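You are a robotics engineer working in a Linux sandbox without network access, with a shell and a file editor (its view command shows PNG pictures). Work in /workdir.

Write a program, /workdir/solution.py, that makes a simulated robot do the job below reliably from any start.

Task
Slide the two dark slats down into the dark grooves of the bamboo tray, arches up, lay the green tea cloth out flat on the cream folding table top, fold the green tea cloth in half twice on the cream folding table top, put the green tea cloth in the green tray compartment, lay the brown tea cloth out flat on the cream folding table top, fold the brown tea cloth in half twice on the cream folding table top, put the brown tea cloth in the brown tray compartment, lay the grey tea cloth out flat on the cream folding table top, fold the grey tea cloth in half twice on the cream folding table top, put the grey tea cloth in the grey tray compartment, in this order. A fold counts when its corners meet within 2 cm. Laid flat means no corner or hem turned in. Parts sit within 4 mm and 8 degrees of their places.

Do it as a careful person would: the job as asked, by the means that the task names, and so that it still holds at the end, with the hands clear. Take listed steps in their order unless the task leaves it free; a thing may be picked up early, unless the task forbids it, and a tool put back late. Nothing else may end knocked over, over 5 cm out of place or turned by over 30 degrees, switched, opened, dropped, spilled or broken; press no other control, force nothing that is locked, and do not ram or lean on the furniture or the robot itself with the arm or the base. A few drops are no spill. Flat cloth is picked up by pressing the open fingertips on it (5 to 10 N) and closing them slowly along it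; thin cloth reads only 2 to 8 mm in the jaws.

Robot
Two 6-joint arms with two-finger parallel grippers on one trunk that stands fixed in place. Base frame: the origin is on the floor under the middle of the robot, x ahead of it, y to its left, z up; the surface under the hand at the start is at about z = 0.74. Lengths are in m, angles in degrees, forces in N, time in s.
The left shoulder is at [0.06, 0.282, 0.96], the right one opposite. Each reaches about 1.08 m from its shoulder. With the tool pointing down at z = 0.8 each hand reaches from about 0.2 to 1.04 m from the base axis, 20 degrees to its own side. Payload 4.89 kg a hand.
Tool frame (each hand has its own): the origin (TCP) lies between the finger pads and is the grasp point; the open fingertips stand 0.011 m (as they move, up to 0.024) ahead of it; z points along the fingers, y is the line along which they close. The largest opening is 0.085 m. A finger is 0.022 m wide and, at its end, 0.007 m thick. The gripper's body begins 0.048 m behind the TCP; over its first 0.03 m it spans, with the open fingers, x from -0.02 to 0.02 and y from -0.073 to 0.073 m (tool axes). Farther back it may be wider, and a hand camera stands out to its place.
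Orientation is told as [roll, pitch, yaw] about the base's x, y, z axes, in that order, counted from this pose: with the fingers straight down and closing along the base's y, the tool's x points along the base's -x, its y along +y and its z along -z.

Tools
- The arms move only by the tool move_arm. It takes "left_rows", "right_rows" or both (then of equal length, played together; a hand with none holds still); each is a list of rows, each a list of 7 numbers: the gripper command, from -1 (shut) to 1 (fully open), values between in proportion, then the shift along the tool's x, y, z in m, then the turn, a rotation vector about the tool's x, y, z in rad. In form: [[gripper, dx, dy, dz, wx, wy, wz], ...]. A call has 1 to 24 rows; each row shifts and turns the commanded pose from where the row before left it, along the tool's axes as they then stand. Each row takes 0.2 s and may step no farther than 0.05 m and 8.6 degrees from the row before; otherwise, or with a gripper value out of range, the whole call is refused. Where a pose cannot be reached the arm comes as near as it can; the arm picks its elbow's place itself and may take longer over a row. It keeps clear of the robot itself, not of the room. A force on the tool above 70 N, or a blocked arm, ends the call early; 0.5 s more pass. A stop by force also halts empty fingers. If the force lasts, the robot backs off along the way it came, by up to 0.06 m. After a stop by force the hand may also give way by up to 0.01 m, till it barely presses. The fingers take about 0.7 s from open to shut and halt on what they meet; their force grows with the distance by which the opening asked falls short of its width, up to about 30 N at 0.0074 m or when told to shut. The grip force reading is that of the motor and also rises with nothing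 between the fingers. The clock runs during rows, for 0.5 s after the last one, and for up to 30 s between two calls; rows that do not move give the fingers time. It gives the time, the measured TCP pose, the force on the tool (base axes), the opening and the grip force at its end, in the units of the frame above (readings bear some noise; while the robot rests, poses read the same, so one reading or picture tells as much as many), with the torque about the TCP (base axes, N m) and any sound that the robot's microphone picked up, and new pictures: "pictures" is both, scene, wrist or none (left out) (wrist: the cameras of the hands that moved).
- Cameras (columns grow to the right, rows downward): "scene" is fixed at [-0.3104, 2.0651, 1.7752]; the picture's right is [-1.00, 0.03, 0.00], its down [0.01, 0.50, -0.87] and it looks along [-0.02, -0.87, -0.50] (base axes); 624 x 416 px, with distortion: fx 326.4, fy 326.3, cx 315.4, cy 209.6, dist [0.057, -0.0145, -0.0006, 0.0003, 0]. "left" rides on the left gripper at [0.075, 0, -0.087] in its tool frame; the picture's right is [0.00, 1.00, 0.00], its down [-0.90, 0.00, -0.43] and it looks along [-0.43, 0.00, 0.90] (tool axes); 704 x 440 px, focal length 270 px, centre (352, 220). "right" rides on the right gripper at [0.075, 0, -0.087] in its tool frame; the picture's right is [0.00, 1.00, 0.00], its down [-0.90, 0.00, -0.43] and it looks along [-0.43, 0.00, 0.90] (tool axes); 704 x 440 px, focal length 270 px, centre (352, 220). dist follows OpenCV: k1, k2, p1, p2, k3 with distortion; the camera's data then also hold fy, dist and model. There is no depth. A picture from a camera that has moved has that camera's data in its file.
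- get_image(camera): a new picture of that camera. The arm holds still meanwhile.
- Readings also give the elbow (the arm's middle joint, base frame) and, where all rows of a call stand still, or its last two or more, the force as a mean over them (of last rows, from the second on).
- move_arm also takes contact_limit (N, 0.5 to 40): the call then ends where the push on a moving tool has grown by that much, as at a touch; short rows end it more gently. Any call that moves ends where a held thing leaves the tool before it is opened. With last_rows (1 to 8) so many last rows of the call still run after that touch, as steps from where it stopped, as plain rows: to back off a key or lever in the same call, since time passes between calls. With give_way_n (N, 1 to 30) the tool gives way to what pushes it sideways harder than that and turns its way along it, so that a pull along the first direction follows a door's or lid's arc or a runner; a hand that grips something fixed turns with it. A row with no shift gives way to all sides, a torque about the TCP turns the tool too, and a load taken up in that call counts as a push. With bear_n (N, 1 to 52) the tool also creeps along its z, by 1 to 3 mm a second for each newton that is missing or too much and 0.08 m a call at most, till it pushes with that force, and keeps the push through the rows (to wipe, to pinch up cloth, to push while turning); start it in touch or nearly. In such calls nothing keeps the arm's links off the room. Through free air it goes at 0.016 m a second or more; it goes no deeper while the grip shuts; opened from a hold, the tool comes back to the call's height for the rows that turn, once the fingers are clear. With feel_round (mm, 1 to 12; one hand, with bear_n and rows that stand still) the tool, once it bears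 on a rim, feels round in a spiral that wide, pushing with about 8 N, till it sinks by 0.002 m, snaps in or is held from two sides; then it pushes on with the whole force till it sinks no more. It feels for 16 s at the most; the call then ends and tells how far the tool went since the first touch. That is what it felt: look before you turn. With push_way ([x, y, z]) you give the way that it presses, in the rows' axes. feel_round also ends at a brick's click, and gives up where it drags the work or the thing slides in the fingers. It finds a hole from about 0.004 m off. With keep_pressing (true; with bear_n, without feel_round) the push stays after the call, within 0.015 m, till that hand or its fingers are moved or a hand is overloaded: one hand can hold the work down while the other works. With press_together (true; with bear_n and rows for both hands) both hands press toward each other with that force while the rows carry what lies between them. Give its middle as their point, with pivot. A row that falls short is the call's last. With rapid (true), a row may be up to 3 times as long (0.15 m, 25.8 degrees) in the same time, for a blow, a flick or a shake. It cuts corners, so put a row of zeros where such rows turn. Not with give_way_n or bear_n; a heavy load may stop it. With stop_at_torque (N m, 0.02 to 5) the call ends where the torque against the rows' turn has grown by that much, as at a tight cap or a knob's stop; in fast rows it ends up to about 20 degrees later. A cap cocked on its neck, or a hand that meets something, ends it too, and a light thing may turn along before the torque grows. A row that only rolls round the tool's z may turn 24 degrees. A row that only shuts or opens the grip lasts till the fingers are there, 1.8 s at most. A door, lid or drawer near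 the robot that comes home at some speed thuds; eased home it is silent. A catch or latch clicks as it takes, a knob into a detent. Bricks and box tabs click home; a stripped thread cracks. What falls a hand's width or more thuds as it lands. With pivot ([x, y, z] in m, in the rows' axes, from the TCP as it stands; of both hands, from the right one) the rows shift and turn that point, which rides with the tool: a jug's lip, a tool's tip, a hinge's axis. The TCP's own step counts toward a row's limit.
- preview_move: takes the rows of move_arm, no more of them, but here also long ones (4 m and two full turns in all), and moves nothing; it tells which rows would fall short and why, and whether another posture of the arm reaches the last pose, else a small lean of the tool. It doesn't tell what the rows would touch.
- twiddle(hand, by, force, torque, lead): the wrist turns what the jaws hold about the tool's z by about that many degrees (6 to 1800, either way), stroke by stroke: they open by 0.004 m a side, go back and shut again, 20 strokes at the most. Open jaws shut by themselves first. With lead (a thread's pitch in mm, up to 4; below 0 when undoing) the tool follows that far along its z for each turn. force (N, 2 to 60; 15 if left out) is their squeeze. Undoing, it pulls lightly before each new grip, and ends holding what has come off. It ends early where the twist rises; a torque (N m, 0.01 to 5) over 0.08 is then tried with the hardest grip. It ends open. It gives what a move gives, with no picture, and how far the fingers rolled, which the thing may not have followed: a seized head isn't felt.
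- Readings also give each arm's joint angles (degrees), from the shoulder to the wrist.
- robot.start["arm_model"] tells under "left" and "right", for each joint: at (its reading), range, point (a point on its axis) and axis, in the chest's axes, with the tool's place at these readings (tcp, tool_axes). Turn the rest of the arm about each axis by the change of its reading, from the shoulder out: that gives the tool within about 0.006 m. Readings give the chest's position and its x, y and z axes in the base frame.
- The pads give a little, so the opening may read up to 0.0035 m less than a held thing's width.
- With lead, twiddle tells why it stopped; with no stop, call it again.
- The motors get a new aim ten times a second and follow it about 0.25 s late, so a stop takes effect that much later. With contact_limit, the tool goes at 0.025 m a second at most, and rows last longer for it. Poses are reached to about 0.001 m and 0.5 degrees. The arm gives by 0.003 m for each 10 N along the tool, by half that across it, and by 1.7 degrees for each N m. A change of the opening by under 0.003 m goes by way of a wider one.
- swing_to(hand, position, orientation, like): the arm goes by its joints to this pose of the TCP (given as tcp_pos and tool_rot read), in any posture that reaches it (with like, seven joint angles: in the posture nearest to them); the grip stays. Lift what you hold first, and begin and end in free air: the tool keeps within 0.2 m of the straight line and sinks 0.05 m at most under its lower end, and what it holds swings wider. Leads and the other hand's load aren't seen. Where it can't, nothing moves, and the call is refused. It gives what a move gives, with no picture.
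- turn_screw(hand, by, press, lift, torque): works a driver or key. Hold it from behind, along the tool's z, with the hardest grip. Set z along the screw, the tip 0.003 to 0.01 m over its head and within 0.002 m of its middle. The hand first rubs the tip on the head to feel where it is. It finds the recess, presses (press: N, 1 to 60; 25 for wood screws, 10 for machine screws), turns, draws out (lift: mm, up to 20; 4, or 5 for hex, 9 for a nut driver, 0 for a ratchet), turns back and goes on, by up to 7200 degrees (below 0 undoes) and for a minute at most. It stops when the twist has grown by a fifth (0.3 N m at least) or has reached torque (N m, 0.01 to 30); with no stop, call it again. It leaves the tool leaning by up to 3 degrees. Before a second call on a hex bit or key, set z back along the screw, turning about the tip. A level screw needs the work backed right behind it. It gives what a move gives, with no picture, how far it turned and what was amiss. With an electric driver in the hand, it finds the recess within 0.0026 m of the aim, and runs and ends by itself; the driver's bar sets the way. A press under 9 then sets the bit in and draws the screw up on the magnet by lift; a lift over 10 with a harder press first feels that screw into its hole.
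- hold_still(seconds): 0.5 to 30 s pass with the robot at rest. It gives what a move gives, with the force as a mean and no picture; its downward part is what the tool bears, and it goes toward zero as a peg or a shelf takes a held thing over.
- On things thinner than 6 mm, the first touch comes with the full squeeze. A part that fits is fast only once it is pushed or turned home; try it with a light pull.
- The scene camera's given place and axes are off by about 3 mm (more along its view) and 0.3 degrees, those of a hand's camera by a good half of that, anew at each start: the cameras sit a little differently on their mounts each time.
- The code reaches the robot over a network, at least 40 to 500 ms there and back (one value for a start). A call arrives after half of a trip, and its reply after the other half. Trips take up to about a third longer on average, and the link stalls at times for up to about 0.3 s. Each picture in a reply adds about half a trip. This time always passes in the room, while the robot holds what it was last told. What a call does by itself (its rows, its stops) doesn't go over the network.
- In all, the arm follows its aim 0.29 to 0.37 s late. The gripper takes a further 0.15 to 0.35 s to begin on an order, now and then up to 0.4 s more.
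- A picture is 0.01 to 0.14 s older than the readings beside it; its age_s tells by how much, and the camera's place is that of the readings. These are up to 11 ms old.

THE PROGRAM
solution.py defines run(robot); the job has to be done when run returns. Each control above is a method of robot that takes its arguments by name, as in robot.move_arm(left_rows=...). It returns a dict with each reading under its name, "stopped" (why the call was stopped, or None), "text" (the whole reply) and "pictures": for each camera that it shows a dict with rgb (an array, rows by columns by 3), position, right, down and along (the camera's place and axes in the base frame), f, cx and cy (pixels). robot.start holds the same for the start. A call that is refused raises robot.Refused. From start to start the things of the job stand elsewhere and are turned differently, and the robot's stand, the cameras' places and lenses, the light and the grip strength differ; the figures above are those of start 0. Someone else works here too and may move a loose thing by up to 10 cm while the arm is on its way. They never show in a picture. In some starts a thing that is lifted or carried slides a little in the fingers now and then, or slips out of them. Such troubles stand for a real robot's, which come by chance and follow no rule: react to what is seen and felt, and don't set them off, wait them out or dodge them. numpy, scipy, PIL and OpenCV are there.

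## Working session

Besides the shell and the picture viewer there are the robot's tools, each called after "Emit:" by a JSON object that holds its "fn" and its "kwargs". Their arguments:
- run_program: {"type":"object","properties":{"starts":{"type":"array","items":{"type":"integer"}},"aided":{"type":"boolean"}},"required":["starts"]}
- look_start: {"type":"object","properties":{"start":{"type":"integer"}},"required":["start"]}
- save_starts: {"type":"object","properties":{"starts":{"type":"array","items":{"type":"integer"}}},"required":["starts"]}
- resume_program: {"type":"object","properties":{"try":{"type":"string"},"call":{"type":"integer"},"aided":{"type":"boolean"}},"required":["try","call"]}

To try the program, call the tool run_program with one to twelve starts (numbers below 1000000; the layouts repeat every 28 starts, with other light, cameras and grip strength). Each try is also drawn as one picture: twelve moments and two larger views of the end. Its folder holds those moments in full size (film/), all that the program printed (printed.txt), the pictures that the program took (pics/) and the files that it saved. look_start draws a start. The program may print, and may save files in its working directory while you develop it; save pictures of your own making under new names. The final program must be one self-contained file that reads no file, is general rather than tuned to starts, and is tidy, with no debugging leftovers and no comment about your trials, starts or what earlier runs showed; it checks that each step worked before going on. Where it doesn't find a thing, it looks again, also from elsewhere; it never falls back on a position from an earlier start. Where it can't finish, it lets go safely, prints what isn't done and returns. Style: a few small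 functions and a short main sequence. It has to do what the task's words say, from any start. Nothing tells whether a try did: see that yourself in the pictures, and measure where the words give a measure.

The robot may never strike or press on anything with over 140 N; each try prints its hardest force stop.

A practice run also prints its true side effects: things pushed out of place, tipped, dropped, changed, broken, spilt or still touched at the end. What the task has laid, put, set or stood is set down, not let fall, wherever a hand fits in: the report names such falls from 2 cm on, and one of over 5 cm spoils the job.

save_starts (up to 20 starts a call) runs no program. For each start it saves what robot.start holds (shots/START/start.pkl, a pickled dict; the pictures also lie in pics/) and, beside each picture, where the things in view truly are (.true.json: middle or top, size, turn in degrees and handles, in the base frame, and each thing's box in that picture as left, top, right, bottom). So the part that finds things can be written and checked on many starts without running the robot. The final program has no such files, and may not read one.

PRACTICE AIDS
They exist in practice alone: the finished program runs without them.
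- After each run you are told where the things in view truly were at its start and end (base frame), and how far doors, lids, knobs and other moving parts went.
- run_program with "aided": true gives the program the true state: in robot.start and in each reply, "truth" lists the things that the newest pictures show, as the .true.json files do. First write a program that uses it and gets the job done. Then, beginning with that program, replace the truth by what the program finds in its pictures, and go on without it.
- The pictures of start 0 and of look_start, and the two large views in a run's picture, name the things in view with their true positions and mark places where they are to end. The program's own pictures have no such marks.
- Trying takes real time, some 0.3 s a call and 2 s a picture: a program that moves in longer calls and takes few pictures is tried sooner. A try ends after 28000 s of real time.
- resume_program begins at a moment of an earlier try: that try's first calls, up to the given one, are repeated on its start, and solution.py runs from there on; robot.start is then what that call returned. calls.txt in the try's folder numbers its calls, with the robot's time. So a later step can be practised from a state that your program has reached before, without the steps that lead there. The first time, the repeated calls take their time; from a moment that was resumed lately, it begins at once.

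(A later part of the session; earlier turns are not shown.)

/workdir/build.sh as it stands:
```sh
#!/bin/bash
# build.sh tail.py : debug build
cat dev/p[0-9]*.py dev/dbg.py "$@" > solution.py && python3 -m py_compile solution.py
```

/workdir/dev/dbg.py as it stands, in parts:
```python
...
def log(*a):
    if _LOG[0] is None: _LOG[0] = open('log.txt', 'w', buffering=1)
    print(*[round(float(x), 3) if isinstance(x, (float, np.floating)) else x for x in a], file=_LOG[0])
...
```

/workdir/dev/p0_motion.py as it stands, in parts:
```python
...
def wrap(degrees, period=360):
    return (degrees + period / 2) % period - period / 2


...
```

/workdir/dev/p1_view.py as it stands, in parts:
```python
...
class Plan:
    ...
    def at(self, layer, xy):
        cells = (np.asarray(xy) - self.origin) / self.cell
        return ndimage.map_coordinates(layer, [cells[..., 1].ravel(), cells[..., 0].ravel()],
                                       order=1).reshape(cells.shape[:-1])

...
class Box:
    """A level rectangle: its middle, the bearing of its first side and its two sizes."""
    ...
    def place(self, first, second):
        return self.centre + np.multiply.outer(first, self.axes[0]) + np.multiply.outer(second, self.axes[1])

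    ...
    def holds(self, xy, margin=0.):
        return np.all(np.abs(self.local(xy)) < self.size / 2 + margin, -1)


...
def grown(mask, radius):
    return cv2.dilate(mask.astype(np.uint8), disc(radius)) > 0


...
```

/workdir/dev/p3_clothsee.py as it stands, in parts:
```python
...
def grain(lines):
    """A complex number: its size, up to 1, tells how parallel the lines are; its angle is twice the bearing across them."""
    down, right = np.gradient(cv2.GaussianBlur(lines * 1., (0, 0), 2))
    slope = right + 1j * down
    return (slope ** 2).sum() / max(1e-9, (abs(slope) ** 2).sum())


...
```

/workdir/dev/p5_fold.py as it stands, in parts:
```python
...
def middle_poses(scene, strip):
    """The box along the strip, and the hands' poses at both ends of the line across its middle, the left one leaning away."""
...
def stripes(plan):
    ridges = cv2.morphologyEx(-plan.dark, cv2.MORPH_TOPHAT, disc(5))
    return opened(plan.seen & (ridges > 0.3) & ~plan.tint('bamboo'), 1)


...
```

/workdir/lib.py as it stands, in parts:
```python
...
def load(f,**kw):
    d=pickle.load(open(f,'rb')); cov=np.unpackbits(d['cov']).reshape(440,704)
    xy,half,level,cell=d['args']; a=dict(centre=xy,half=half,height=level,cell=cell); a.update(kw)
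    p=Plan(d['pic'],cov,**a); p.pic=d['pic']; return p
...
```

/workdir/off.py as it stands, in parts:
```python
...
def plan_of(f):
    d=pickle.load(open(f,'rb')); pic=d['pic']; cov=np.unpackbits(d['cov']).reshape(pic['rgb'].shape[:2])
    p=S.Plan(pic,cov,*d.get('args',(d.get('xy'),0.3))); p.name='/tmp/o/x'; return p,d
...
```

```bash
cd /workdir; cat > pin2.py <<'E'
import sys,re,glob,numpy as np,cv2,off
S=off.S; S.draw=lambda *a,**k:None; S.log=lambda *a:None
rows=[]
for run in sys.argv[1:]:
  for d in sorted(glob.glob(f'runs/{run}_start*')):
    last=None; pend=False; n=0
    for l in open(d+'/log.txt'):
        m=re.match(r'(k\d+)_left area',l)
        if m: last=m[1]
        if l.startswith('FLAT'): n=0
        if l.startswith('room'): pend=True
        if l.startswith('pinch') and pend:
            pend=False; w=[float(v) for v in re.findall(r'[\d.]+',l)]
            if len(w)<2: continue
            cl,sc=off.load(f'{d}/{last}_left.pkl')
            across=np.degrees(np.angle(S.grain(cl.stripes*(cl.depth>0.008))))/2
            if abs(S.wrap(across-45,180))>45: continue
            line,goals=S.middle_poses(sc,cl); u=np.arange(-0.02,0.0201,0.0005); o=[]
            half=line.size[1]/2
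            for v in (-half+0.018,half-0.014):
                s=sum(cl.plan.at(cl.stripes,line.place(u,v+dv)) for dv in np.arange(-0.004,0.0041,0.001)); s=s-0.5*s.max(); s=s.clip(0); o.append(round((s*u).sum()/s.sum()*1000,1))
            v=np.arange(-0.1,0.1,0.0005); wd=(cl.plan.at(cl.depth,line.place(0,v))>0.0003).sum()*0.5
            n+=1; print(d[5:],last,n,w,o,wd,(line.size*1000).round()); rows.append((w,o,n,d[5:]+'/'+last))
import pickle; pickle.dump(rows,open('/tmp/pin2.pkl','wb'))
E
./build.sh dev/e20.py; python3 pin2.py 022 023 024
```

```text
022_start249 k030 1 [3.6, 3.1] [np.float64(-0.3), np.float64(1.3)] 123.0 [262. 131.]
022_start249 k059 1 [8.8, 3.4] [np.float64(-1.6), np.float64(2.7)] 121.0 [256. 127.]
022_start250 k025 1 [2.9, 4.2] [np.float64(0.3), np.float64(2.6)] 122.5 [254. 129.]
022_start250 k038 1 [3.5, 4.8] [np.float64(-2.4), np.float64(-6.2)] 125.5 [255. 130.]
022_start250 k050 1 [3.2, 2.6] [np.float64(-2.7), np.float64(-6.1)] 128.5 [257. 134.]
022_start251 k025 1 [9.5, 8.4] [np.float64(-7.1), np.float64(-8.3)] 121.5 [257. 125.]
022_start251 k054 1 [9.6, 2.7] [np.float64(-1.6), np.float64(-7.2)] 121.5 [251. 123.]
022_start252 k023 1 [9.0, 2.2] [np.float64(1.2), np.float64(-5.8)] 123.5 [250. 129.]
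022_start252 k067 1 [8.4, 3.1] [np.float64(0.7), np.float64(-4.5)] 123.0 [250. 126.]
022_start253 k021 1 [8.7, 2.9] [np.float64(1.0), np.float64(-4.6)] 119.5 [250. 130.]
022_start253 k048 1 [8.2, 8.0] [np.float64(-2.8), np.float64(-5.1)] 121.0 [251. 128.]
022_start253 k064 1 [2.4, 2.4] [np.float64(-0.5), np.float64(1.9)] 121.0 [249. 127.]
022_start254 k037 1 [4.3, 2.7] [np.float64(-0.6), np.float64(-3.3)] 123.0 [253. 131.]
022_start254 k059 1 [5.3, 4.1] [np.float64(0.1), np.float64(2.4)] 122.5 [252. 128.]
022_start255 k022 1 [8.1, 2.3] [np.float64(-0.6), np.float64(-6.4)] 123.0 [254. 130.]
022_start255 k038 1 [4.2, 3.4] [np.float64(-1.6), np.float64(-6.3)] 124.0 [251. 129.]
022_start255 k057 1 [4.2, 3.8] [np.float64(-1.2), np.float64(0.8)] 123.0 [255. 128.]
022_start256 k038 1 [4.5, 4.2] [np.float64(-14.2), np.float64(-10.9)] 123.0 [260. 129.]
022_start256 k053 1 [8.5, 3.2] [np.float64(-1.0), np.float64(1.7)] 124.0 [255. 129.]
022_start257 k023 1 [3.6, 3.6] [np.float64(-1.0), np.float64(3.7)] 120.0 [256. 134.]
022_start258 k021 1 [8.9, 2.5] [np.float64(-0.2), np.float64(-6.2)] 123.0 [253. 132.]
022_start258 k040 1 [4.1, 3.4] [np.float64(-3.0), np.float64(-5.4)] 122.0 [256. 129.]
022_start258 k056 1 [4.6, 3.4] [np.float64(-1.0), np.float64(1.5)] 121.5 [253. 129.]
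022_start259 k035 1 [8.9, 2.5] [np.float64(-3.1), np.float64(-0.3)] 124.0 [260. 129.]
022_start259 k081 1 [7.8, 3.7] [np.float64(2.0), np.float64(-0.6)] 122.0 [253. 129.]
022_start260 k023 1 [4.0, 1.9] [np.float64(1.3), np.float64(2.4)] 122.0 [254. 129.]
022_start260 k037 1 [4.0, 3.8] [np.float64(-2.3), np.float64(-5.0)] 123.0 [253. 128.]
023_start261 k017 1 [3.7, 2.1] [np.float64(-0.4), np.float64(1.0)] 120.0 [254. 131.]
023_start262 k014 1 [2.9, 4.6] [np.float64(0.9), np.float64(0.3)] 129.5 [255. 135.]
023_start264 k016 1 [4.5, 2.1] [np.float64(0.7), np.float64(2.0)] 123.0 [254. 128.]
023_start267 k022 1 [2.1, 3.1] [np.float64(-0.3), np.float64(-6.4)] 122.5 [255. 130.]
023_start267 k023 2 [2.2, 3.4] [np.float64(-0.2), np.float64(-3.4)] 122.5 [244. 137.]
023_start267 k024 3 [2.7, 7.9] [np.float64(-0.6), np.float64(-9.0)] 125.0 [233. 147.]
023_start268 k015 1 [3.8, 2.5] [np.float64(0.2), np.float64(2.4)] 118.5 [249. 126.]
023_start269 k014 1 [3.5, 2.3] [np.float64(0.2), np.float64(2.4)] 122.5 [255. 130.]
023_start271 k013 1 [3.1, 1.5] [np.float64(-0.2), np.float64(-4.7)] 122.0 [252. 130.]
024_start273 k025 1 [5.5, 2.3] [np.float64(-0.6), np.float64(-4.7)] 123.5 [253. 132.]
024_start273 k048 1 [3.9, 2.2] [np.float64(-0.4), np.float64(1.8)] 120.0 [258. 130.]
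024_start274 k025 1 [4.4, 2.3] [np.float64(0.5), np.float64(1.6)] 120.5 [252. 125.]
024_start275 k023 1 [3.9, 2.3] [np.float64(-0.4), np.float64(-4.8)] 121.5 [250. 126.]
024_start276 k023 1 [2.7, 2.3] [np.float64(-4.5), np.float64(-6.5)] 123.5 [254. 131.]
024_start276 k025 2 [3.0, 2.0] [np.float64(-4.3), np.float64(-3.7)] 128.5 [250. 134.]
024_start277 k026 1 [3.6, 2.6] [np.float64(0.8), np.float64(2.1)] 123.5 [255. 127.]
024_start278 k025 1 [2.5, 2.4] [np.float64(-0.0), np.float64(-4.1)] 122.0 [251. 126.]
024_start278 k027 2 [2.3, 3.0] [np.float64(-0.6), np.float64(-4.0)] 121.0 [247. 129.]
024_start278 k029 3 [2.4, 2.7] [np.float64(0.2), np.float64(-2.7)] 122.0 [248. 129.]
024_start278 k031 4 [3.7, 3.0] [np.float64(3.8), np.float64(-3.2)] 122.5 [249. 127.]
024_start279 k022 1 [2.2, 2.9] [np.float64(-2.8), np.float64(-3.6)] 130.0 [257. 134.]
024_start279 k024 2 [2.7, 4.0] [np.float64(-1.8), np.float64(-3.1)] 131.5 [253. 135.]
024_start279 k026 3 [2.0, 2.5] [np.float64(-2.2), np.float64(-2.2)] 132.0 [251. 135.]
024_start279 k027 4 [2.5, 3.6] [np.float64(-4.7), np.float64(-3.4)] 136.0 [249. 137.]
024_start279 k029 5 [2.2, 3.7] [np.float64(-1.9), np.float64(-1.4)] 131.0 [256. 136.]
024_start280 k021 1 [2.4, 3.7] [np.float64(-2.7), np.float64(-6.4)] 123.5 [253. 129.]
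024_start280 k023 2 [4.5, 2.2] [np.float64(-2.2), np.float64(-5.4)] 123.0 [249. 131.]
024_start280 k045 1 [4.9, 1.6] [np.float64(0.1), np.float64(2.0)] 120.0 [252. 129.]
024_start281 k023 1 [4.8, 3.2] [np.float64(0.4), np.float64(-5.8)] 124.0 [251. 129.]
024_start281 k049 1 [5.5, 2.9] [np.float64(-0.4), np.float64(2.3)] 122.0 [255. 127.]
024_start282 k023 1 [2.9, 1.8] [np.float64(-2.4), np.float64(-3.4)] 122.5 [251. 130.]
024_start282 k047 1 [2.5, 2.2] [np.float64(7.8), np.float64(-0.0)] 130.5 [260. 135.]
024_start282 k048 2 [3.9, 7.9] [np.float64(-1.7), np.float64(-4.7)] 126.0 [249. 132.]
024_start283 k024 1 [3.7, 2.4] [np.float64(2.0), np.float64(-5.6)] 125.5 [250. 130.]
024_start283 k048 1 [6.0, 2.5] [np.float64(-0.2), np.float64(3.6)] 124.0 [253. 128.]
024_start283 k050 2 [3.9, 7.9] [np.float64(-0.9), np.float64(2.7)] 119.5 [252. 127.]
024_start284 k023 1 [2.7, 3.4] [np.float64(-2.0), np.float64(-5.6)] 126.0 [254. 131.]
024_start284 k024 2 [2.2, 3.7] [np.float64(-0.5), np.float64(-9.1)] 125.5 [249. 134.]
024_start284 k026 3 [2.5, 6.8] [np.float64(-2.2), np.float64(-9.8)] 125.0 [251. 132.]
024_start284 k028 4 [4.1, 7.2] [np.float64(1.6), np.float64(-8.2)] 124.5 [250. 129.]
```

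```bash
cd /workdir; cat dev/p1_view.py dev/p1b_survey.py dev/p1c_slats.py; cat build.sh sub.py faketest.py
```

```text
# ---------------------------------------------------------------- pictures

CAMERA_PLACE = np.array([0.075, 0, -0.087])
OWN_FINGERS = np.array([[0, 440], [0, 385], [70, 335], [165, 322], [190, 305], [226, 248], [266, 248], [266, 300],
                        [240, 365], [250, 400], [280, 372], [424, 372], [454, 400], [464, 365], [438, 300],
                        [438, 248], [478, 248], [514, 305], [539, 322], [634, 335], [704, 385], [704, 440]])

# Red and blue against green, as logarithms, with the table top as white.
TINTS = {'cream': (0, 0), 'green': (-0.36, -0.25), 'brown': (0.37, -0.17), 'grey': (-0.05, 0.105), 'blue': (-0.27, 0.25),
         'bamboo': (0.2, -0.47)}


def project(pic, points):
    rel = points - pic['position']
    depth = np.maximum(rel @ pic['along'], 1e-3)
    return np.stack([pic['cx'] + pic['f'] * (rel @ pic['right']) / depth,
                     pic['cy'] + pic['f'] * (rel @ pic['down']) / depth], -1) - 0.5


def viewpoint(hand, xy, height, yaw, tilt=-10):
    """The pose from which the camera, that high, has xy in the middle of the picture's free part."""
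    p = pose((0, 0), 0, yaw, tilt * heading(yaw))
    camera = np.append(xy - height * np.tan(np.radians(tilt + 10)) * heading(yaw), TABLE_Z + height)
    p[:3] = camera - axes(p) @ (CAMERA_PLACE - TIP * UP)
    while arm_plane(hand, p)[1] > ARM_SPAN:
        p[:2] -= 0.005 * unit(p[:2] - SHOULDER[hand][:2])
    return p


def hidden(pic, arms, hand):
    """The pixels that the hand's own open fingers and the other hand cover."""
    mask = cv2.fillPoly(np.zeros(pic['rgb'].shape[:2], np.uint8), [OWN_FINGERS], 1)
    other = 'left' if hand == 'right' else 'right'
    p, half = arms.where(other), arms.width(other) / 2
    blocks = [((-0.014, 0.014), (-half - 0.012, half + 0.012), (-0.04, 0.002)),
              ((-0.022, 0.022), (-0.075, 0.075), (-0.11, -0.045)),
              ((-0.06, 0.06), (-0.07, 0.07), (-0.34, -0.11)),
              ((0.03, 0.105), (-0.03, 0.03), (-0.16, -0.095))]
    for block in blocks:
        corners = p[:3] + np.stack(np.meshgrid(*block), -1).reshape(-1, 3) @ axes(p).T
        corners = corners[(corners - pic['position']) @ pic['along'] > 0.02]
        if len(corners) > 2:
            cv2.fillConvexPoly(mask, cv2.convexHull(project(pic, corners).astype(np.int32)), 1)
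    return mask


class Plan:
    """A picture redrawn as a map of a level plane, with the base's x to the right and y downward."""

    def __init__(self, pic, covered, centre, half, height=0.002, cell=0.001):
        self.pic, self.covered = pic, covered
        self.origin, self.cell, self.height = np.asarray(centre)[:2] - half, cell, height
        steps = np.arange(int(2 * half / cell)) * cell
        self.xy = self.origin + np.stack(np.meshgrid(steps, steps), -1)
        pixels = project(pic, np.dstack([self.xy, np.full(self.xy.shape[:2], TABLE_Z + height)])).astype(np.float32)
        self.rgb = cv2.remap(np.asarray(pic['rgb'], np.float32), pixels, None, cv2.INTER_LINEAR)
        self.seen = cv2.remap(1 - covered, pixels, None, cv2.INTER_NEAREST) > 0
        free = np.asarray(pic['rgb'])[covered == 0][::7]
        white = np.median(free[free.min(1) >= np.percentile(free.min(1), 90)], 0)
        shade = np.log((cv2.GaussianBlur(self.rgb, (0, 0), 0.7) + 3) / np.float32(white + 3))
        self.dark, self.hue = -shade.mean(2), shade[..., ::2] - shade[..., 1:2]

    def tint(self, name):
        """The cells whose colour is nearer to that one than to the others."""
        nearest = np.argmin([np.linalg.norm(self.hue - np.float32(tint), axis=2) for tint in TINTS.values()], 0)
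        return self.seen & (nearest == list(TINTS).index(name))

    def dyed(self, name):
        """The cells that have more of that colour than of the table's."""
        tint = np.float32(TINTS[name])
        return self.seen & (cv2.GaussianBlur(self.hue @ tint / (tint @ tint), (0, 0), 1) > 0.45)

    def lowered(self, height):
        """Where the camera's rays through the cells meet the level plane at that height."""
        eye = self.pic['position'] - TABLE_Z * UP
        return eye[:2] + (self.xy - eye[:2]) * (eye[2] - height) / (eye[2] - self.height)

    def at(self, layer, xy):
        cells = (np.asarray(xy) - self.origin) / self.cell
        return ndimage.map_coordinates(layer, [cells[..., 1].ravel(), cells[..., 0].ravel()],
                                       order=1).reshape(cells.shape[:-1])

    def outline(self, mask):
        contours = cv2.findContours(mask.astype(np.uint8), cv2.RETR_EXTERNAL, cv2.CHAIN_APPROX_NONE)[0]
        return self.origin + max(contours, key=cv2.contourArea)[:, 0] * self.cell


class Box:
    """A level rectangle: its middle, the bearing of its first side and its two sizes."""

    def __init__(self, centre, angle, size):
        self.centre, self.angle, self.size = np.array(centre[:2], float), angle, np.array(size, float)
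        self.axes = np.array([heading(angle), heading(angle + 90)])

    def place(self, first, second):
        return self.centre + np.multiply.outer(first, self.axes[0]) + np.multiply.outer(second, self.axes[1])

    def local(self, xy):
        return (xy - self.centre) @ self.axes.T

    def holds(self, xy, margin=0.):
        return np.all(np.abs(self.local(xy)) < self.size / 2 + margin, -1)


def box_round(points, angle):
    """The smallest box round the points, with its first side within 45 degrees of the angle."""
    angle += wrap(cv2.minAreaRect((points * 1000).astype(np.float32))[2] - angle, 90)
    frame = Box((0, 0), angle, (0, 0))
    low, high = frame.local(points).min(0), frame.local(points).max(0)
    return Box(frame.place(*(low + high) / 2), angle, high - low)


def disc(radius):
    return cv2.getStructuringElement(cv2.MORPH_ELLIPSE, (2 * radius + 1, 2 * radius + 1))


def grown(mask, radius):
    return cv2.dilate(mask.astype(np.uint8), disc(radius)) > 0


def opened(mask, radius):
    return cv2.morphologyEx(mask.astype(np.uint8), cv2.MORPH_OPEN, disc(radius)) > 0


def hull(mask):
    filled = mask.astype(np.uint8)
    return cv2.fillConvexPoly(filled, cv2.convexHull(cv2.findNonZero(filled)), 1) > 0 if mask.any() else mask


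def largest(mask):
    labels, count = ndimage.label(mask)
    return labels == 1 + np.argmax(np.bincount(labels.ravel())[1:]) if count else mask > 0


def blob(mask, bridge, speck=1):
    """The largest patch of the mask, with specks left out and gaps bridged, by radii in cells."""
    return largest(~opened(~opened(mask, speck), bridge))


def cluster(mask, reach, speck=1):
    """The largest group of patches that lie within twice that many cells of each other."""
    mask = opened(mask, speck)
    return largest(ndimage.distance_transform_edt(~mask) < reach) & mask


def look(arms, hand, xy, height, yaw, half, level=0.002, cell=0.001, others=None):
    """The plan round xy, at that level over the table, from a camera that high."""
    arms.travel({hand: viewpoint(hand, xy, height, yaw), **(others or {})}, {hand: OPEN})
    pic = arms.picture(hand)
    plan = Plan(pic, hidden(pic, arms, hand), xy, half, level, cell)
    plan.name = keep(hand, pic=pic, cov=np.packbits(hidden(pic, arms, hand)), args=(xy, half, level, cell), truth=arms.truth)  #dbg
    return plan


# ---------------------------------------------------------------- the tray and the table

COLOURS = ('green', 'brown', 'grey')
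TRAY = (0.182, 0.502)
FLOOR = 0.007                       # of the tray, over the table
PAD = (0.145, 0.135)                # the coloured patch in a compartment
PITCH = 0.165                       # from one compartment to the next
TABLE = (1.2, 0.69)
OVERHEAD = 0.26                     # slats and grooves are seen from the same height, so that the camera's errors cancel
AWAY = pose((0.6, 0.36), 0.3, -60)  # where the left hand waits while the right one surveys


def patches(plan, mask, least, speck=1):
    """The cells of each patch of the mask that has at least that area."""
    labels, count = ndimage.label(opened(mask, speck))
    return [labels == k for k in 1 + np.flatnonzero(np.bincount(labels.ravel())[1:] * plan.cell ** 2 > least)]


def find_pads(plan):
    """The boxes of the coloured patches that are seen whole within the tray's bamboo, by colour."""
    pads = {}
    for hole in patches(plan, plan.seen & ~plan.tint('bamboo'), 0.85 * np.prod(PAD), 5):
        hue = np.median(plan.hue[hole], 0)
        points = plan.xy[blob(hole & (np.linalg.norm(plan.hue - hue, axis=2) < 0.14), 2, 2)]
        box = box_round(points, 0) if len(points) else None
        if box and np.allclose(sorted(box.size), sorted(PAD), atol=0.008):
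            pads[min(COLOURS, key=lambda colour: np.linalg.norm(hue - TINTS[colour]))] = Box(points.mean(0), box.angle, PAD)
    return pads


def tray_angle(a, b):
    """The bearing across the tray, given two points along it, such that its second axis points to the robot."""
    return bearing((a - b) * np.sign(np.linalg.norm(b) - np.linalg.norm(a))) - 90


def find_tray(arms, scene):
    """Finds the tray, first roughly by its bamboo and then from above, and the order of its compartments."""
    pic = arms.picture('right')
    plan = Plan(pic, hidden(pic, arms, 'right'), arms.aim['right'], 0.5, FLOOR, 0.002)
    for elsewhere in product((0.55, 0.72), (-0.25, -0.05, -0.45)):
        bamboo = cluster(plan.tint('bamboo'), 8)
        xy, angle = np.array(elsewhere), 0
        if bamboo.sum() * plan.cell ** 2 > 0.006:
            box = box_round(plan.xy[bamboo], 0)
            xy, angle = box.centre, tray_angle(box.centre, box.centre + 0.01 * box.axes[np.argmax(box.size)])
        plan = look(arms, 'right', xy, 0.42, angle, 0.45, FLOOR, 0.0015, {'left': AWAY})
        pads = {colour: pad.centre for colour, pad in find_pads(plan).items()}
        if len(pads) == 3:
            ends = max(combinations(pads.values(), 2), key=lambda pair: dist(*pair))
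            scene.tray = Box(np.mean(ends, 0), tray_angle(*ends), TRAY)
            scene.places = {colour: PITCH * round(scene.tray.local(xy)[1] / PITCH) for colour, xy in pads.items()}
            return
    raise Trouble('the tray is not to be seen')


def sight_tray(arms, scene, along):
    """Looks straight down on the tray at that place along it, and corrects its box by the nearest empty compartments."""
    is_found = False
    for height in (OVERHEAD, 0.42, OVERHEAD, 0.5, OVERHEAD):
        tray = scene.tray
        if is_found and height > OVERHEAD:
            continue
        plan = look(arms, 'right', tray.place(0, along), height, tray.angle, 0.75 * height, FLOOR)
        pads = sorted(((scene.places[colour], pad) for colour, pad in find_pads(plan).items()),
                      key=lambda pair: abs(pair[0] - along))[:2]
        if pads:
            middles = [pad.centre for _, pad in pads]
            angle = tray_angle(*middles) if len(pads) > 1 else tray.angle + wrap(pads[0][1].angle - tray.angle, 90)
            scene.tray = Box(np.mean([pad.centre - place * heading(angle + 90) for place, pad in pads], 0), angle, TRAY)
            is_found = True
            log(plan.name, 'tray', len(pads), scene.tray.centre * 1000, scene.tray.angle)  #dbg
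        if is_found and height == OVERHEAD and dist(scene.tray.place(0, along), tray.place(0, along)) < 0.008:
            return plan
    raise Trouble("the tray's compartments are not to be seen")


def find_table(arms, scene):
    """Finds the table's front edge, to the left of the tray."""
    tray = scene.tray
    for along in (0.4, 0.5, 0.3):
        plan = look(arms, 'left', tray.place(along, 0.2), 0.46, tray.angle - 180, 0.5, 0., 0.002)
        top = blob(plan.seen & (plan.dark < 0.7), 4, 3)
        lines = tray.place(*np.meshgrid(along + np.linspace(-0.15, 0.25, 40), np.arange(0.65, 0.1, -0.002), indexing='ij'))
        edge = lines[np.arange(40), np.argmax(plan.at(top * 1., lines) > 0.5, 1)]
        dx, dy, *point = cv2.fitLine(np.float32(edge * 1000), cv2.DIST_L1, 0, 0.01, 0.001).ravel()
        line = Box(np.array(point) / 1000, tray.angle + wrap(bearing((dx, dy)) - tray.angle, 180), (2, 0.008))
        if np.sum(line.holds(edge) & (plan.at(plan.seen * 1., edge + 0.015 * tray.axes[1]) > 0.5)) > 20:
            end = line.local(tray.centre)[0] - TRAY[0] / 2 - 0.02
            scene.table = Box(line.place(end + TABLE[0] / 2, -TABLE[1] / 2 - 0.003), line.angle, TABLE)
            return
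    raise Trouble("the table's edge is not to be seen")


# ---------------------------------------------------------------- the slats

SLAT = (0.168, 0.042)               # its length and its height
SLAT_GRIP = 0.027                   # the height at which a standing slat is gripped
SLAT_GAP = 0.018
SEATED = 0.0365                     # the hand is lower than this once the slat in it is down in its grooves


def reddish(plan):
    return plan.seen & (cv2.GaussianBlur(plan.hue @ np.float32([1, 0.5]), (0, 0), 0.6) > 0.09)


def slat_cells(plan, tray):
    """The cells that show a slat: what is red outside the basket, or on the tray's brown patch less red than that."""
    mm, patch, floor = round(0.001 / plan.cell), Box(tray.centre, tray.angle, PAD), plan.lowered(FLOOR)
    outer, inner = patch.holds(floor, 0.004), patch.holds(floor, -0.005) & plan.seen
    red = opened(reddish(plan) & ~outer & ~hull(cluster(plan.tint('blue'), 50 * mm, 2 * mm)), mm)
    redness = cv2.GaussianBlur(plan.hue.sum(2), (0, 0), mm)
    wood = blob(inner & (redness < np.median(redness[inner]) - 0.05), 2 * mm, mm) if inner.any() else inner
    return red | outer & hull(wood | red & patch.holds(floor, 0.007))


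def find_slats(plan, tray, beyond):
    """Boxes round the slats that are this far along the tray or more; a lying one's second axis points to its arch."""
    boxes = []
    for cells in patches(plan, slat_cells(plan, tray) & (tray.local(plan.xy)[..., 1] > beyond), 0.0005):
        points = plan.xy[cells]
        frame = Box((0, 0), tray.angle + wrap(bearing(np.linalg.eigh(np.cov(points.T))[1][:, 1]) - tray.angle, 180), (0, 0))
        low, high = np.percentile(frame.local(points), (0.2, 99.8), 0)
        box = Box(frame.place(*(low + high) / 2), frame.angle, high - low)
        if abs(box.size[0] - SLAT[0]) < 0.025 and box.size[1] < 0.09 and plan.seen[grown(cells, 3)].all():
            foot = box.local(points[np.abs(box.local(points)[:, 0]) > 0.06])[:, 1].mean()
            boxes.append(Box(box.centre, wrap(box.angle + 180), box.size) if box.size[1] > 0.025 and foot > 0 else box)
    return boxes


def sight_slat(arms, scene, beyond, passed):
    """Finds the loose slat nearest to the tray's middle, bar so many passed over, and looks at it from straight above."""
    tray = scene.tray
    for place in ((0, 0.2), (0, 0.31), (0, 0), (0.15, 0.31), (0.2, 0), (0, 0.4)):
        plan = look(arms, 'right', tray.place(*place), 0.38, tray.angle, 0.42, 0.022)
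        slats = sorted(find_slats(plan, tray, beyond), key=lambda box: dist(box.centre, tray.centre))
        slats = slats[passed % len(slats):][:1] if slats else []
        for _ in range(4):
            if not slats:
                break
            xy, yaw = slats[0].centre, tray.angle + wrap(slats[0].angle - tray.angle, 180)
            plan = look(arms, 'right', xy, OVERHEAD, yaw, 0.16, 0.025, 0.0005)
            slats = sorted(find_slats(plan, tray, beyond), key=lambda box: dist(box.centre, xy))
            log(plan.name, 'slat', [(tray.local(slat.centre) * 1000, round(slat.angle), slat.size * 1000) for slat in slats[:1]])  #dbg
            if slats and dist(slats[0].centre, xy) < 0.005:
                return slats[0]
    raise Trouble('no slat is to be seen')


def has_slat(arms):
    return 0.003 < arms.width('right') < 0.008


def take_slat(arms, slat):
    """Grips the standing slat by its arch and draws it up; False if it isn't there any more."""
    grip = pose(slat.centre, SLAT_GRIP, slat.angle)
    arms.travel({'right': grip}, {'right': max(SLAT_GAP, 2 * slat.size[1] - 0.004)})
    arms.settle('right', raised(grip, 0.036))
    if arms.move({'right': [grip]}, step=0.005, contact_limit=5):
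        arms.grip(['right'], 0)
        if has_slat(arms):
            arms.move({'right': [raised(grip, 0.02)]}, step=0.01)
            arms.move({'right': [raised(grip, 0.055)]}, step=0.025)
    return has_slat(arms)


def camera_skew(arms):
    """How far to the side of the fingers the camera shows the slat that they hold."""
    here, pic = arms.where('right'), arms.picture('right')
    keep('held', pic=pic)  #dbg
    hand = Box(here, here[3], (0, 0))
    covered = np.zeros(pic['rgb'].shape[:2], np.uint8)
    covered[235:] = 1
    plan = Plan(pic, covered, hand.place(-0.065, 0), 0.05, here[2] - TABLE_Z + 0.008, 0.0002)
    local = hand.local(plan.xy)
    points = local[blob(reddish(plan) & (np.abs(local[..., 1]) < 0.009) & (local[..., 0] < -0.04), 3, 3)]
    log('skew', len(points), points[:, 1].mean() * 1000 if len(points) else None)  #dbg
    return points[:, 1].mean() if len(points) > 1000 else 0.


def set_slat(arms, tray, along):
    """Feels the held slat into its grooves, giving way at the end that catches, and pushes it home; True once it is."""
    height = lambda: arms.where('right')[2] - TABLE_Z
    arms.move({'right': [pose(tray.place(0, along), height(), tray.angle)]}, step=0.035)
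    shift = 0.
    for _ in range(5):
        above = pose(tray.place(shift, along), 0.065, tray.angle)
        arms.settle('right', above)
        if not has_slat(arms):
            break
        arms.move({'right': [raised(above, -0.021)]}, step=0.002, contact_limit=3)
        before = np.inf
        while 0.046 < height() < before - 0.0025:
            before = height()
            spiral = [0.002 * np.sin(np.pi * k / 16) * heading(55 * k) for k in range(1, 17)]
            arms.play({'right': [shifted(arms.aim['right'], step) for step in spiral]}, bear_n=3.5)
            log('wiggled', before, height(), arms.force('right'), tray.axes @ arms.reply['right_ft_torque'][:2])  #dbg
        if height() < 0.046:
            arms.play({'right': [arms.aim['right']] * 13}, bear_n=7)
            log('pushed', height(), arms.force('right'), tray.axes @ arms.reply['right_ft_torque'][:2])  #dbg
        if height() < SEATED:
            return has_slat(arms)
        shift += 0.002 * np.sign(tray.axes[1] @ arms.reply['right_ft_torque'][:2])
    return False


def stand_slat(arms, tray, hand, aside=0.):
    """Stands the held slat level on the tray's floor, slantwise in the nearest compartment, for a new grip."""
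    above = pose(tray.place(0, PITCH) - aside * heading(tray.angle - 45), 0.085, tray.angle - 45)
    arms.move({hand: [raised(arms.aim[hand], max(0, above[2] - arms.aim[hand][2])), above]}, step=0.03)
    arms.move({hand: [raised(above, -0.075)]}, step=0.004, contact_limit=3)
    for force in (12, 1):
        arms.play({hand: [arms.aim[hand]] * 8}, bear_n=force)
    arms.grip([hand], SLAT_GAP)
    arms.move({hand: [raised(arms.aim[hand], 0.05)]}, step=0.02)


def raise_slat(arms, tray, slat):
    """Picks a lying slat up by its edges and turns its arch up, for the left hand to stand it; False if it isn't gripped."""
    above = pose(slat.centre, 0.045, slat.angle)
    offered = pose(tray.place(0.06, PITCH), 0.26, tray.angle - 90, 90 * tray.axes[0])
    taken = pose(tray.place(0.056, PITCH + 0.05), 0.257, tray.angle - 90)
    back = pose(tray.place(0.02, -0.15), 0.22, offered[3])
    arms.travel({'right': above}, {'right': SLAT[1] + 0.01})
    arms.move({'right': [above]})
    arms.move({'right': [raised(above, -0.055)]}, step=0.004, contact_limit=3)
    arms.move({'right': [raised(arms.aim['right'], 0.002)]})
    arms.grip(['right'], SLAT[1] - 0.008)
    if arms.width('right') < SLAT[1] - 0.004:
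        return False
    if arms.move({'right': [raised(above, 0.03), pose(offered, 0.26, offered[3]), offered]}) and arms.settle('right', offered):
        arms.travel({'left': raised(taken, 0.06)}, {'left': 0.025})
        arms.settle('left', taken)
        arms.grip(['left'], 0)
        arms.grip(['right'], SLAT[1] + 0.014)
        arms.move({'left': [shifted(taken, step @ tray.axes) for step in np.array([(0.04, 0), (0.04, 0.12)])]})
        if arms.move({'right': [back]}):
            stand_slat(arms, tray, 'left', 0.05)
        arms.travel({'left': AWAY})
    return True


def make_room(arms, tray):
    """Draws the tray back a little with the fingertips, away from a slat that has fallen against its end."""
    start = pose(tray.place(0, 0.03), FLOOR + 0.004, tray.angle)
    arms.travel({'right': start}, {'right': 0.})
    arms.move({'right': [raised(start, 0.02), start]}, step=0.03)
    arms.play({'right': [shifted(start, -way * tray.axes[1]) for way in np.linspace(-0.01, 0.025, 15).clip(0)]}, bear_n=12)


def nudge_slat(arms, tray, slat):
    """Draws a lying slat away from what it lies against, with the fingertips on its face."""
    along = tray.local(slat.centre)[1]
    free = PITCH * round(along / PITCH) if along < TRAY[1] / 2 - 0.01 else TRAY[1] / 2 + SLAT[1] / 2 + 0.011
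    way = slat.axes[1] * np.sign((free - along) * tray.axes[1] @ slat.axes[1])
    above = pose(slat.centre + (slat.size[1] - SLAT[1] + 0.004) / 2 * way, 0.055, slat.angle)
    arms.travel({'right': above}, {'right': 0.})
    arms.move({'right': [above]})
    arms.move({'right': [raised(above, -0.055)]}, step=0.004, contact_limit=2)
    steps = np.linspace(-0.3, 1, 9).clip(0) * min(0.012, abs(free - along) + 0.002)
    arms.play({'right': [shifted(arms.aim['right'], step * way) for step in steps]}, bear_n=3)


def seat_slats(arms, scene):
    """Slides a slat down into each pair of grooves, the farther one first."""
    skew, has_room = None, False
    for along, beyond in ((-PITCH / 2, -1), (PITCH / 2, -0.06)):
        is_down, passed = False, 0
        for _ in range(12):
            plan, tray = sight_tray(arms, scene, along), scene.tray
            if is_down and plan.at(reddish(plan) * 1., tray.place(np.linspace(-0.07, 0.07, 20), along)).mean() > 0.8:
                log('SEATED', arms.reply['time_s'])  #dbg
                break
            slat, is_down = sight_slat(arms, scene, beyond, passed), False
            if not has_room and -0.005 < tray.local(slat.centre)[1] - TRAY[1] / 2 < slat.size[1] / 2 + 0.011:
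                make_room(arms, tray)
                has_room = True
            elif slat.size[1] > 0.025:
                if slat.size[1] > 0.052 or not raise_slat(arms, tray, slat):
                    nudge_slat(arms, tray, slat)
                    passed += 1
            elif take_slat(arms, slat):
                skew = camera_skew(arms) if skew is None else skew
                is_down = set_slat(arms, tray, along - skew)
                if has_slat(arms) and not is_down:
                    stand_slat(arms, tray, 'right')
            arms.grip(['right'], max(SLAT_GAP, arms.width('right') + 0.01))
        else:
            raise Trouble('a slat does not go into its grooves')
#!/bin/bash
# build.sh tail.py : debug build
cat dev/p[0-9]*.py dev/dbg.py "$@" > solution.py && python3 -m py_compile solution.py
def sub(f,a,b,n=1):
    f='/workdir/dev/'+f.split('/')[-1]; s=open(f).read(); assert s.count(a)>=1,(f,a); open(f,'w').write(s.replace(a,b) if n==0 else s.replace(a,b,n))
def between(f,a,b,new):
    f='/workdir/dev/'+f.split('/')[-1]; s=open(f).read(); i=s.index(a); j=s.index(b,i) if b else len(s); open(f,'w').write(s[:i]+new+s[j:])
import sys; sys.path.insert(0,'/workdir')
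import fake, solution as S, numpy as np, cv2, os, re
st=int(sys.argv[1])
R=fake.Fake(st); T=R.start['truth']
tr=[t for t in T if 'tray' in t['name']]
bk=[t for t in T if t['name']=='brown tea cloth'][0]
ty=[t for t in T if t['name'].endswith('tray')][0]
tray=S.Box(ty.get('centre',ty.get('top')),45,S.TRAY)
W={'basket':S.Box(bk.get('centre',bk.get('top')),45,S.BASKET),'cloth':None,'sc':None,'n':0,'in':[]}
h=.1225
SH={'kite':[(-.045,-.21),(-.1,-.11),(.045,.12),(.07,-.16)],'tri':[(-h,-h),(-h,h),(h,-h)],'near':[(-h,-h),(-h,h),(.07,h),(h,.07),(h,-h)],'flat':[(-h,-h),(-h,h),(h,h),(h,-h)],
    'half':[(-h+.01,-.02),(-h+.01,.105),(h+.01,.105),(h+.01,-.02)],'quarter':[(-.04,-.02),(-.04,.1),(0.08,.1),(0.08,-.02)]}
COL={'green':(42,62,48),'brown':(72,49,41),'grey':(74,78,87)}
front=W['basket'].place(0,0.28)
def pic(p):
    im=np.full((440,704,3),50,np.uint8)
    q=lambda B,pts,z:[S.project(p,np.array([[*B.place(*x),z] for x in pts])).astype(np.int32)]
    rect=lambda a,b,u=0,v=0:[(u-a,v-b),(u-a,v+b),(u+a,v+b),(u+a,v-b)]
    F=S.Box(front,45,(1,1))
    for u in np.arange(-.6,.6,.05):
        for v in np.arange(-.665,0,.05):
            if (np.array([*F.place(u,v),.74])-p['position'])@p['along']>0.1: cv2.fillPoly(im,q(F,rect(.026,.025,u,v),.74),(160,160,160))
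    if (np.array([*tray.centre,.74])-p['position'])@p['along']>0.15:
        cv2.fillPoly(im,q(tray,rect(.091,.251),.747),(170,140,87))
        for v,c in((.165,'green'),(0,'brown'),(-.165,'grey')):
            cv2.fillPoly(im,q(tray,rect(.0725,.0675,0,v),.747),COL[c])
            if c in W['in']:
                for k in(-.04,.012): cv2.fillPoly(im,q(tray,rect(.06,.002,0,v+k),.747),(150,150,150))
    B=W['basket']; cv2.fillPoly(im,q(B,rect(.0775,.26),.775),(62,85,112))
    for v,c in((.17,'green'),(0,'brown'),(-.17,'grey')):
        if c not in W['in'] and not (W['cloth'] and W['sc'].colour==c): cv2.fillPoly(im,q(B,rect(.06,.06,0,v),.76),COL[c])
    if W['cloth']:
        B=W['sc'].spot; m=cv2.fillPoly(np.zeros((440,704),np.uint8),q(B,SH[W['cloth']],.742),1); c=np.zeros_like(im); c[:]=COL[W['sc'].colour]
        for v in np.linspace(-.104,.104,5): cv2.fillPoly(c,q(B,rect(.125,.002,0,v),.742),(150,150,150))
        im[m>0]=c[m>0]
    return im
R.pic=pic
def after(name,f):
    g=getattr(S,name)
    def w(*a,**k):
        r=g(*a,**k); W['sc']=a[1] if hasattr(a[1],'spot') else W['sc']; f(*a); return r
    setattr(S,name,w)
g0=S.find_basket
def fb(A,sc,xy):
    if sc.basket: W['basket']=sc.basket
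    return g0(A,sc,xy)
S.find_basket=fb
after('fetch',lambda *a:W.update(cloth='kite'))
after('lift_by_one',lambda *a:W.update(cloth='kite'))
after('lift_by_two',lambda *a:W.update(cloth={'kite':'tri','tri':'near','near':'flat','flat':'flat'}[W['cloth']]))
after('lay_doubled',lambda *a:W.update(cloth={'flat':'half','half':'quarter'}[W['cloth']]))
if hasattr(S,'carry'): after('is_in_tray',lambda *a:(W.update(cloth=None),W['in'].append(a[1].colour)))
after('put_in_tray',lambda *a:(W.update(cloth=None),W['in'].append(a[1].colour)))
after('fold_first',lambda *a:0)
if hasattr(S,'SLOPES'):
    f2=S.look_at_square; S.look_at_square=lambda *a:(W.update(cloth='quarter'),f2(*a))[1]
S.seat_slats=lambda *a:None
w0=R.move_arm
def mv(**k):
    r=w0(**k)
    if W['cloth'] in ('quarter','half') and r['right_width']<0.003: r['right_width']=0.003
    return r
R.move_arm=mv
if len(sys.argv)>2:
    ic=S.is_caught; S.is_caught=lambda *a: ic(*a) or True
    ff=S.fold_first
    def f1(A,sc,c): S.free_fingers(A,sc); return ff(A,sc,c)
    S.fold_first=f1
S.run(R)
```

```bash
cd /workdir; cat > tray2.py <<'E'
import sys,re,glob,numpy as np,cv2,off,pickle
from scipy import ndimage
S=off.S
def score(plan,room,tol=3):
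    lines=S.grown(S.stripes(plan)&room.holds(plan.xy),tol)*1.
    u,v=np.meshgrid(np.arange(-0.075,0.075,0.001),np.arange(-0.075,0.075,0.001),indexing='ij')
    length=np.array([plan.at(lines,room.place(u+slant*v,v)).sum(1) for slant in np.arange(-0.3,0.31,0.03)])
    near=ndimage.maximum_filter(length,(7,17))
    return np.minimum(length[:,:-52],near[:,52:]).max()
if __name__=='__main__':
  R=[]
  for run in sys.argv[1:]:
    for d in sorted(glob.glob(f'runs/{run}_start*')):
        for l in open(d+'/log.txt'):
            m=re.match(r'(k\d+)_right intray',l)
            if m:
                plan,dd=off.plan_of(f'{d}/{m[1]}_right.pkl')
                room=S.Box(dd['args'][0],45,(0.17,0.15))
                R.append((round(score(plan,room,1)),round(score(plan,room,3)),d[5:]+'/'+m[1],l.split()[2:]))
  R.sort(); pickle.dump(R,open('/tmp/tray2.pkl','wb'))
  for r in R: print(r)
E
python3 tray2.py 022 024; python3 zoom.py v/a.jpg 8 0.09 195 $(python3 -c "
import pickle
print(*[r[2] for r in pickle.load(open('/tmp/tray2.pkl','rb'))])")
```

```text
(24, 37, '022_start253/k039', ['2114', '0.891', '0'])
(24, 38, '022_start252/k057', ['2162', '0.904', '0'])
(25, 43, '022_start254/k030', ['1969', '0.764', '0'])
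(27, 40, '022_start249/k050', ['2676', '0.805', '0'])
(27, 40, '022_start256/k029', ['2220', '0.858', '0'])
(49, 71, '022_start250/k043', ['1910', '0.581', '0'])
(54, 79, '022_start251/k065', ['1928', '0.858', '2699'])
(58, 80, '022_start257/k028', ['2023', '0.651', '0'])
(62, 90, '022_start258/k032', ['2065', '0.688', '50'])
(64, 69, '022_start258/k048', ['1872', '0.668', '0'])
(64, 75, '022_start256/k043', ['1762', '0.627', '0'])
(72, 87, '022_start253/k071', ['1782', '0.65', '0'])
(72, 96, '022_start256/k061', ['1578', '0.823', '0'])
(74, 112, '022_start255/k065', ['1488', '0.818', '0'])
(76, 105, '024_start273/k040', ['1906', '0.665', '0'])
(83, 90, '022_start259/k089', ['2155', '0.693', '2361'])
(91, 107, '024_start276/k043', ['2061', '0.74', '0'])
(94, 108, '022_start255/k027', ['1944', '0.784', '78'])
(96, 100, '022_start260/k028', ['2170', '0.722', '2585'])
(100, 118, '024_start282/k063', ['2236', '0.784', '0'])
(100, 120, '022_start254/k066', ['1358', '0.822', '1173'])
(100, 128, '024_start284/k043', ['1758', '0.852', '0'])
(108, 125, '024_start282/k038', ['1828', '0.838', '0'])
(110, 119, '024_start277/k041', ['1805', '0.809', '0'])
(111, 121, '022_start258/k065', ['1628', '0.818', '0'])
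(113, 126, '024_start281/k064', ['2010', '0.762', '0'])
(115, 119, '024_start280/k060', ['1915', '0.875', '0'])
(115, 127, '024_start274/k043', ['1711', '0.874', '0'])
(116, 131, '022_start253/k026', ['2364', '0.84', '0'])
(119, 129, '024_start283/k039', ['1809', '0.837', '0'])
(119, 132, '022_start250/k059', ['1259', '0.88', '0'])
(120, 126, '024_start283/k068', ['1956', '0.621', '0'])
(121, 127, '024_start280/k038', ['1744', '0.845', '0'])
(122, 128, '022_start250/k030', ['2008', '0.813', '0'])
(122, 134, '022_start255/k046', ['1590', '0.893', '0'])
(123, 129, '024_start278/k046', ['1737', '0.866', '0'])
(123, 132, '022_start252/k075', ['1946', '0.845', '0'])
(123, 132, '022_start254/k048', ['1819', '0.86', '0'])
(124, 134, '022_start249/k066', ['1474', '0.854', '0'])
(126, 132, '024_start275/k038', ['1561', '0.905', '0'])
(126, 135, '022_start260/k042', ['1685', '0.765', '0'])
(128, 130, '022_start249/k035', ['1749', '0.889', '0'])
```

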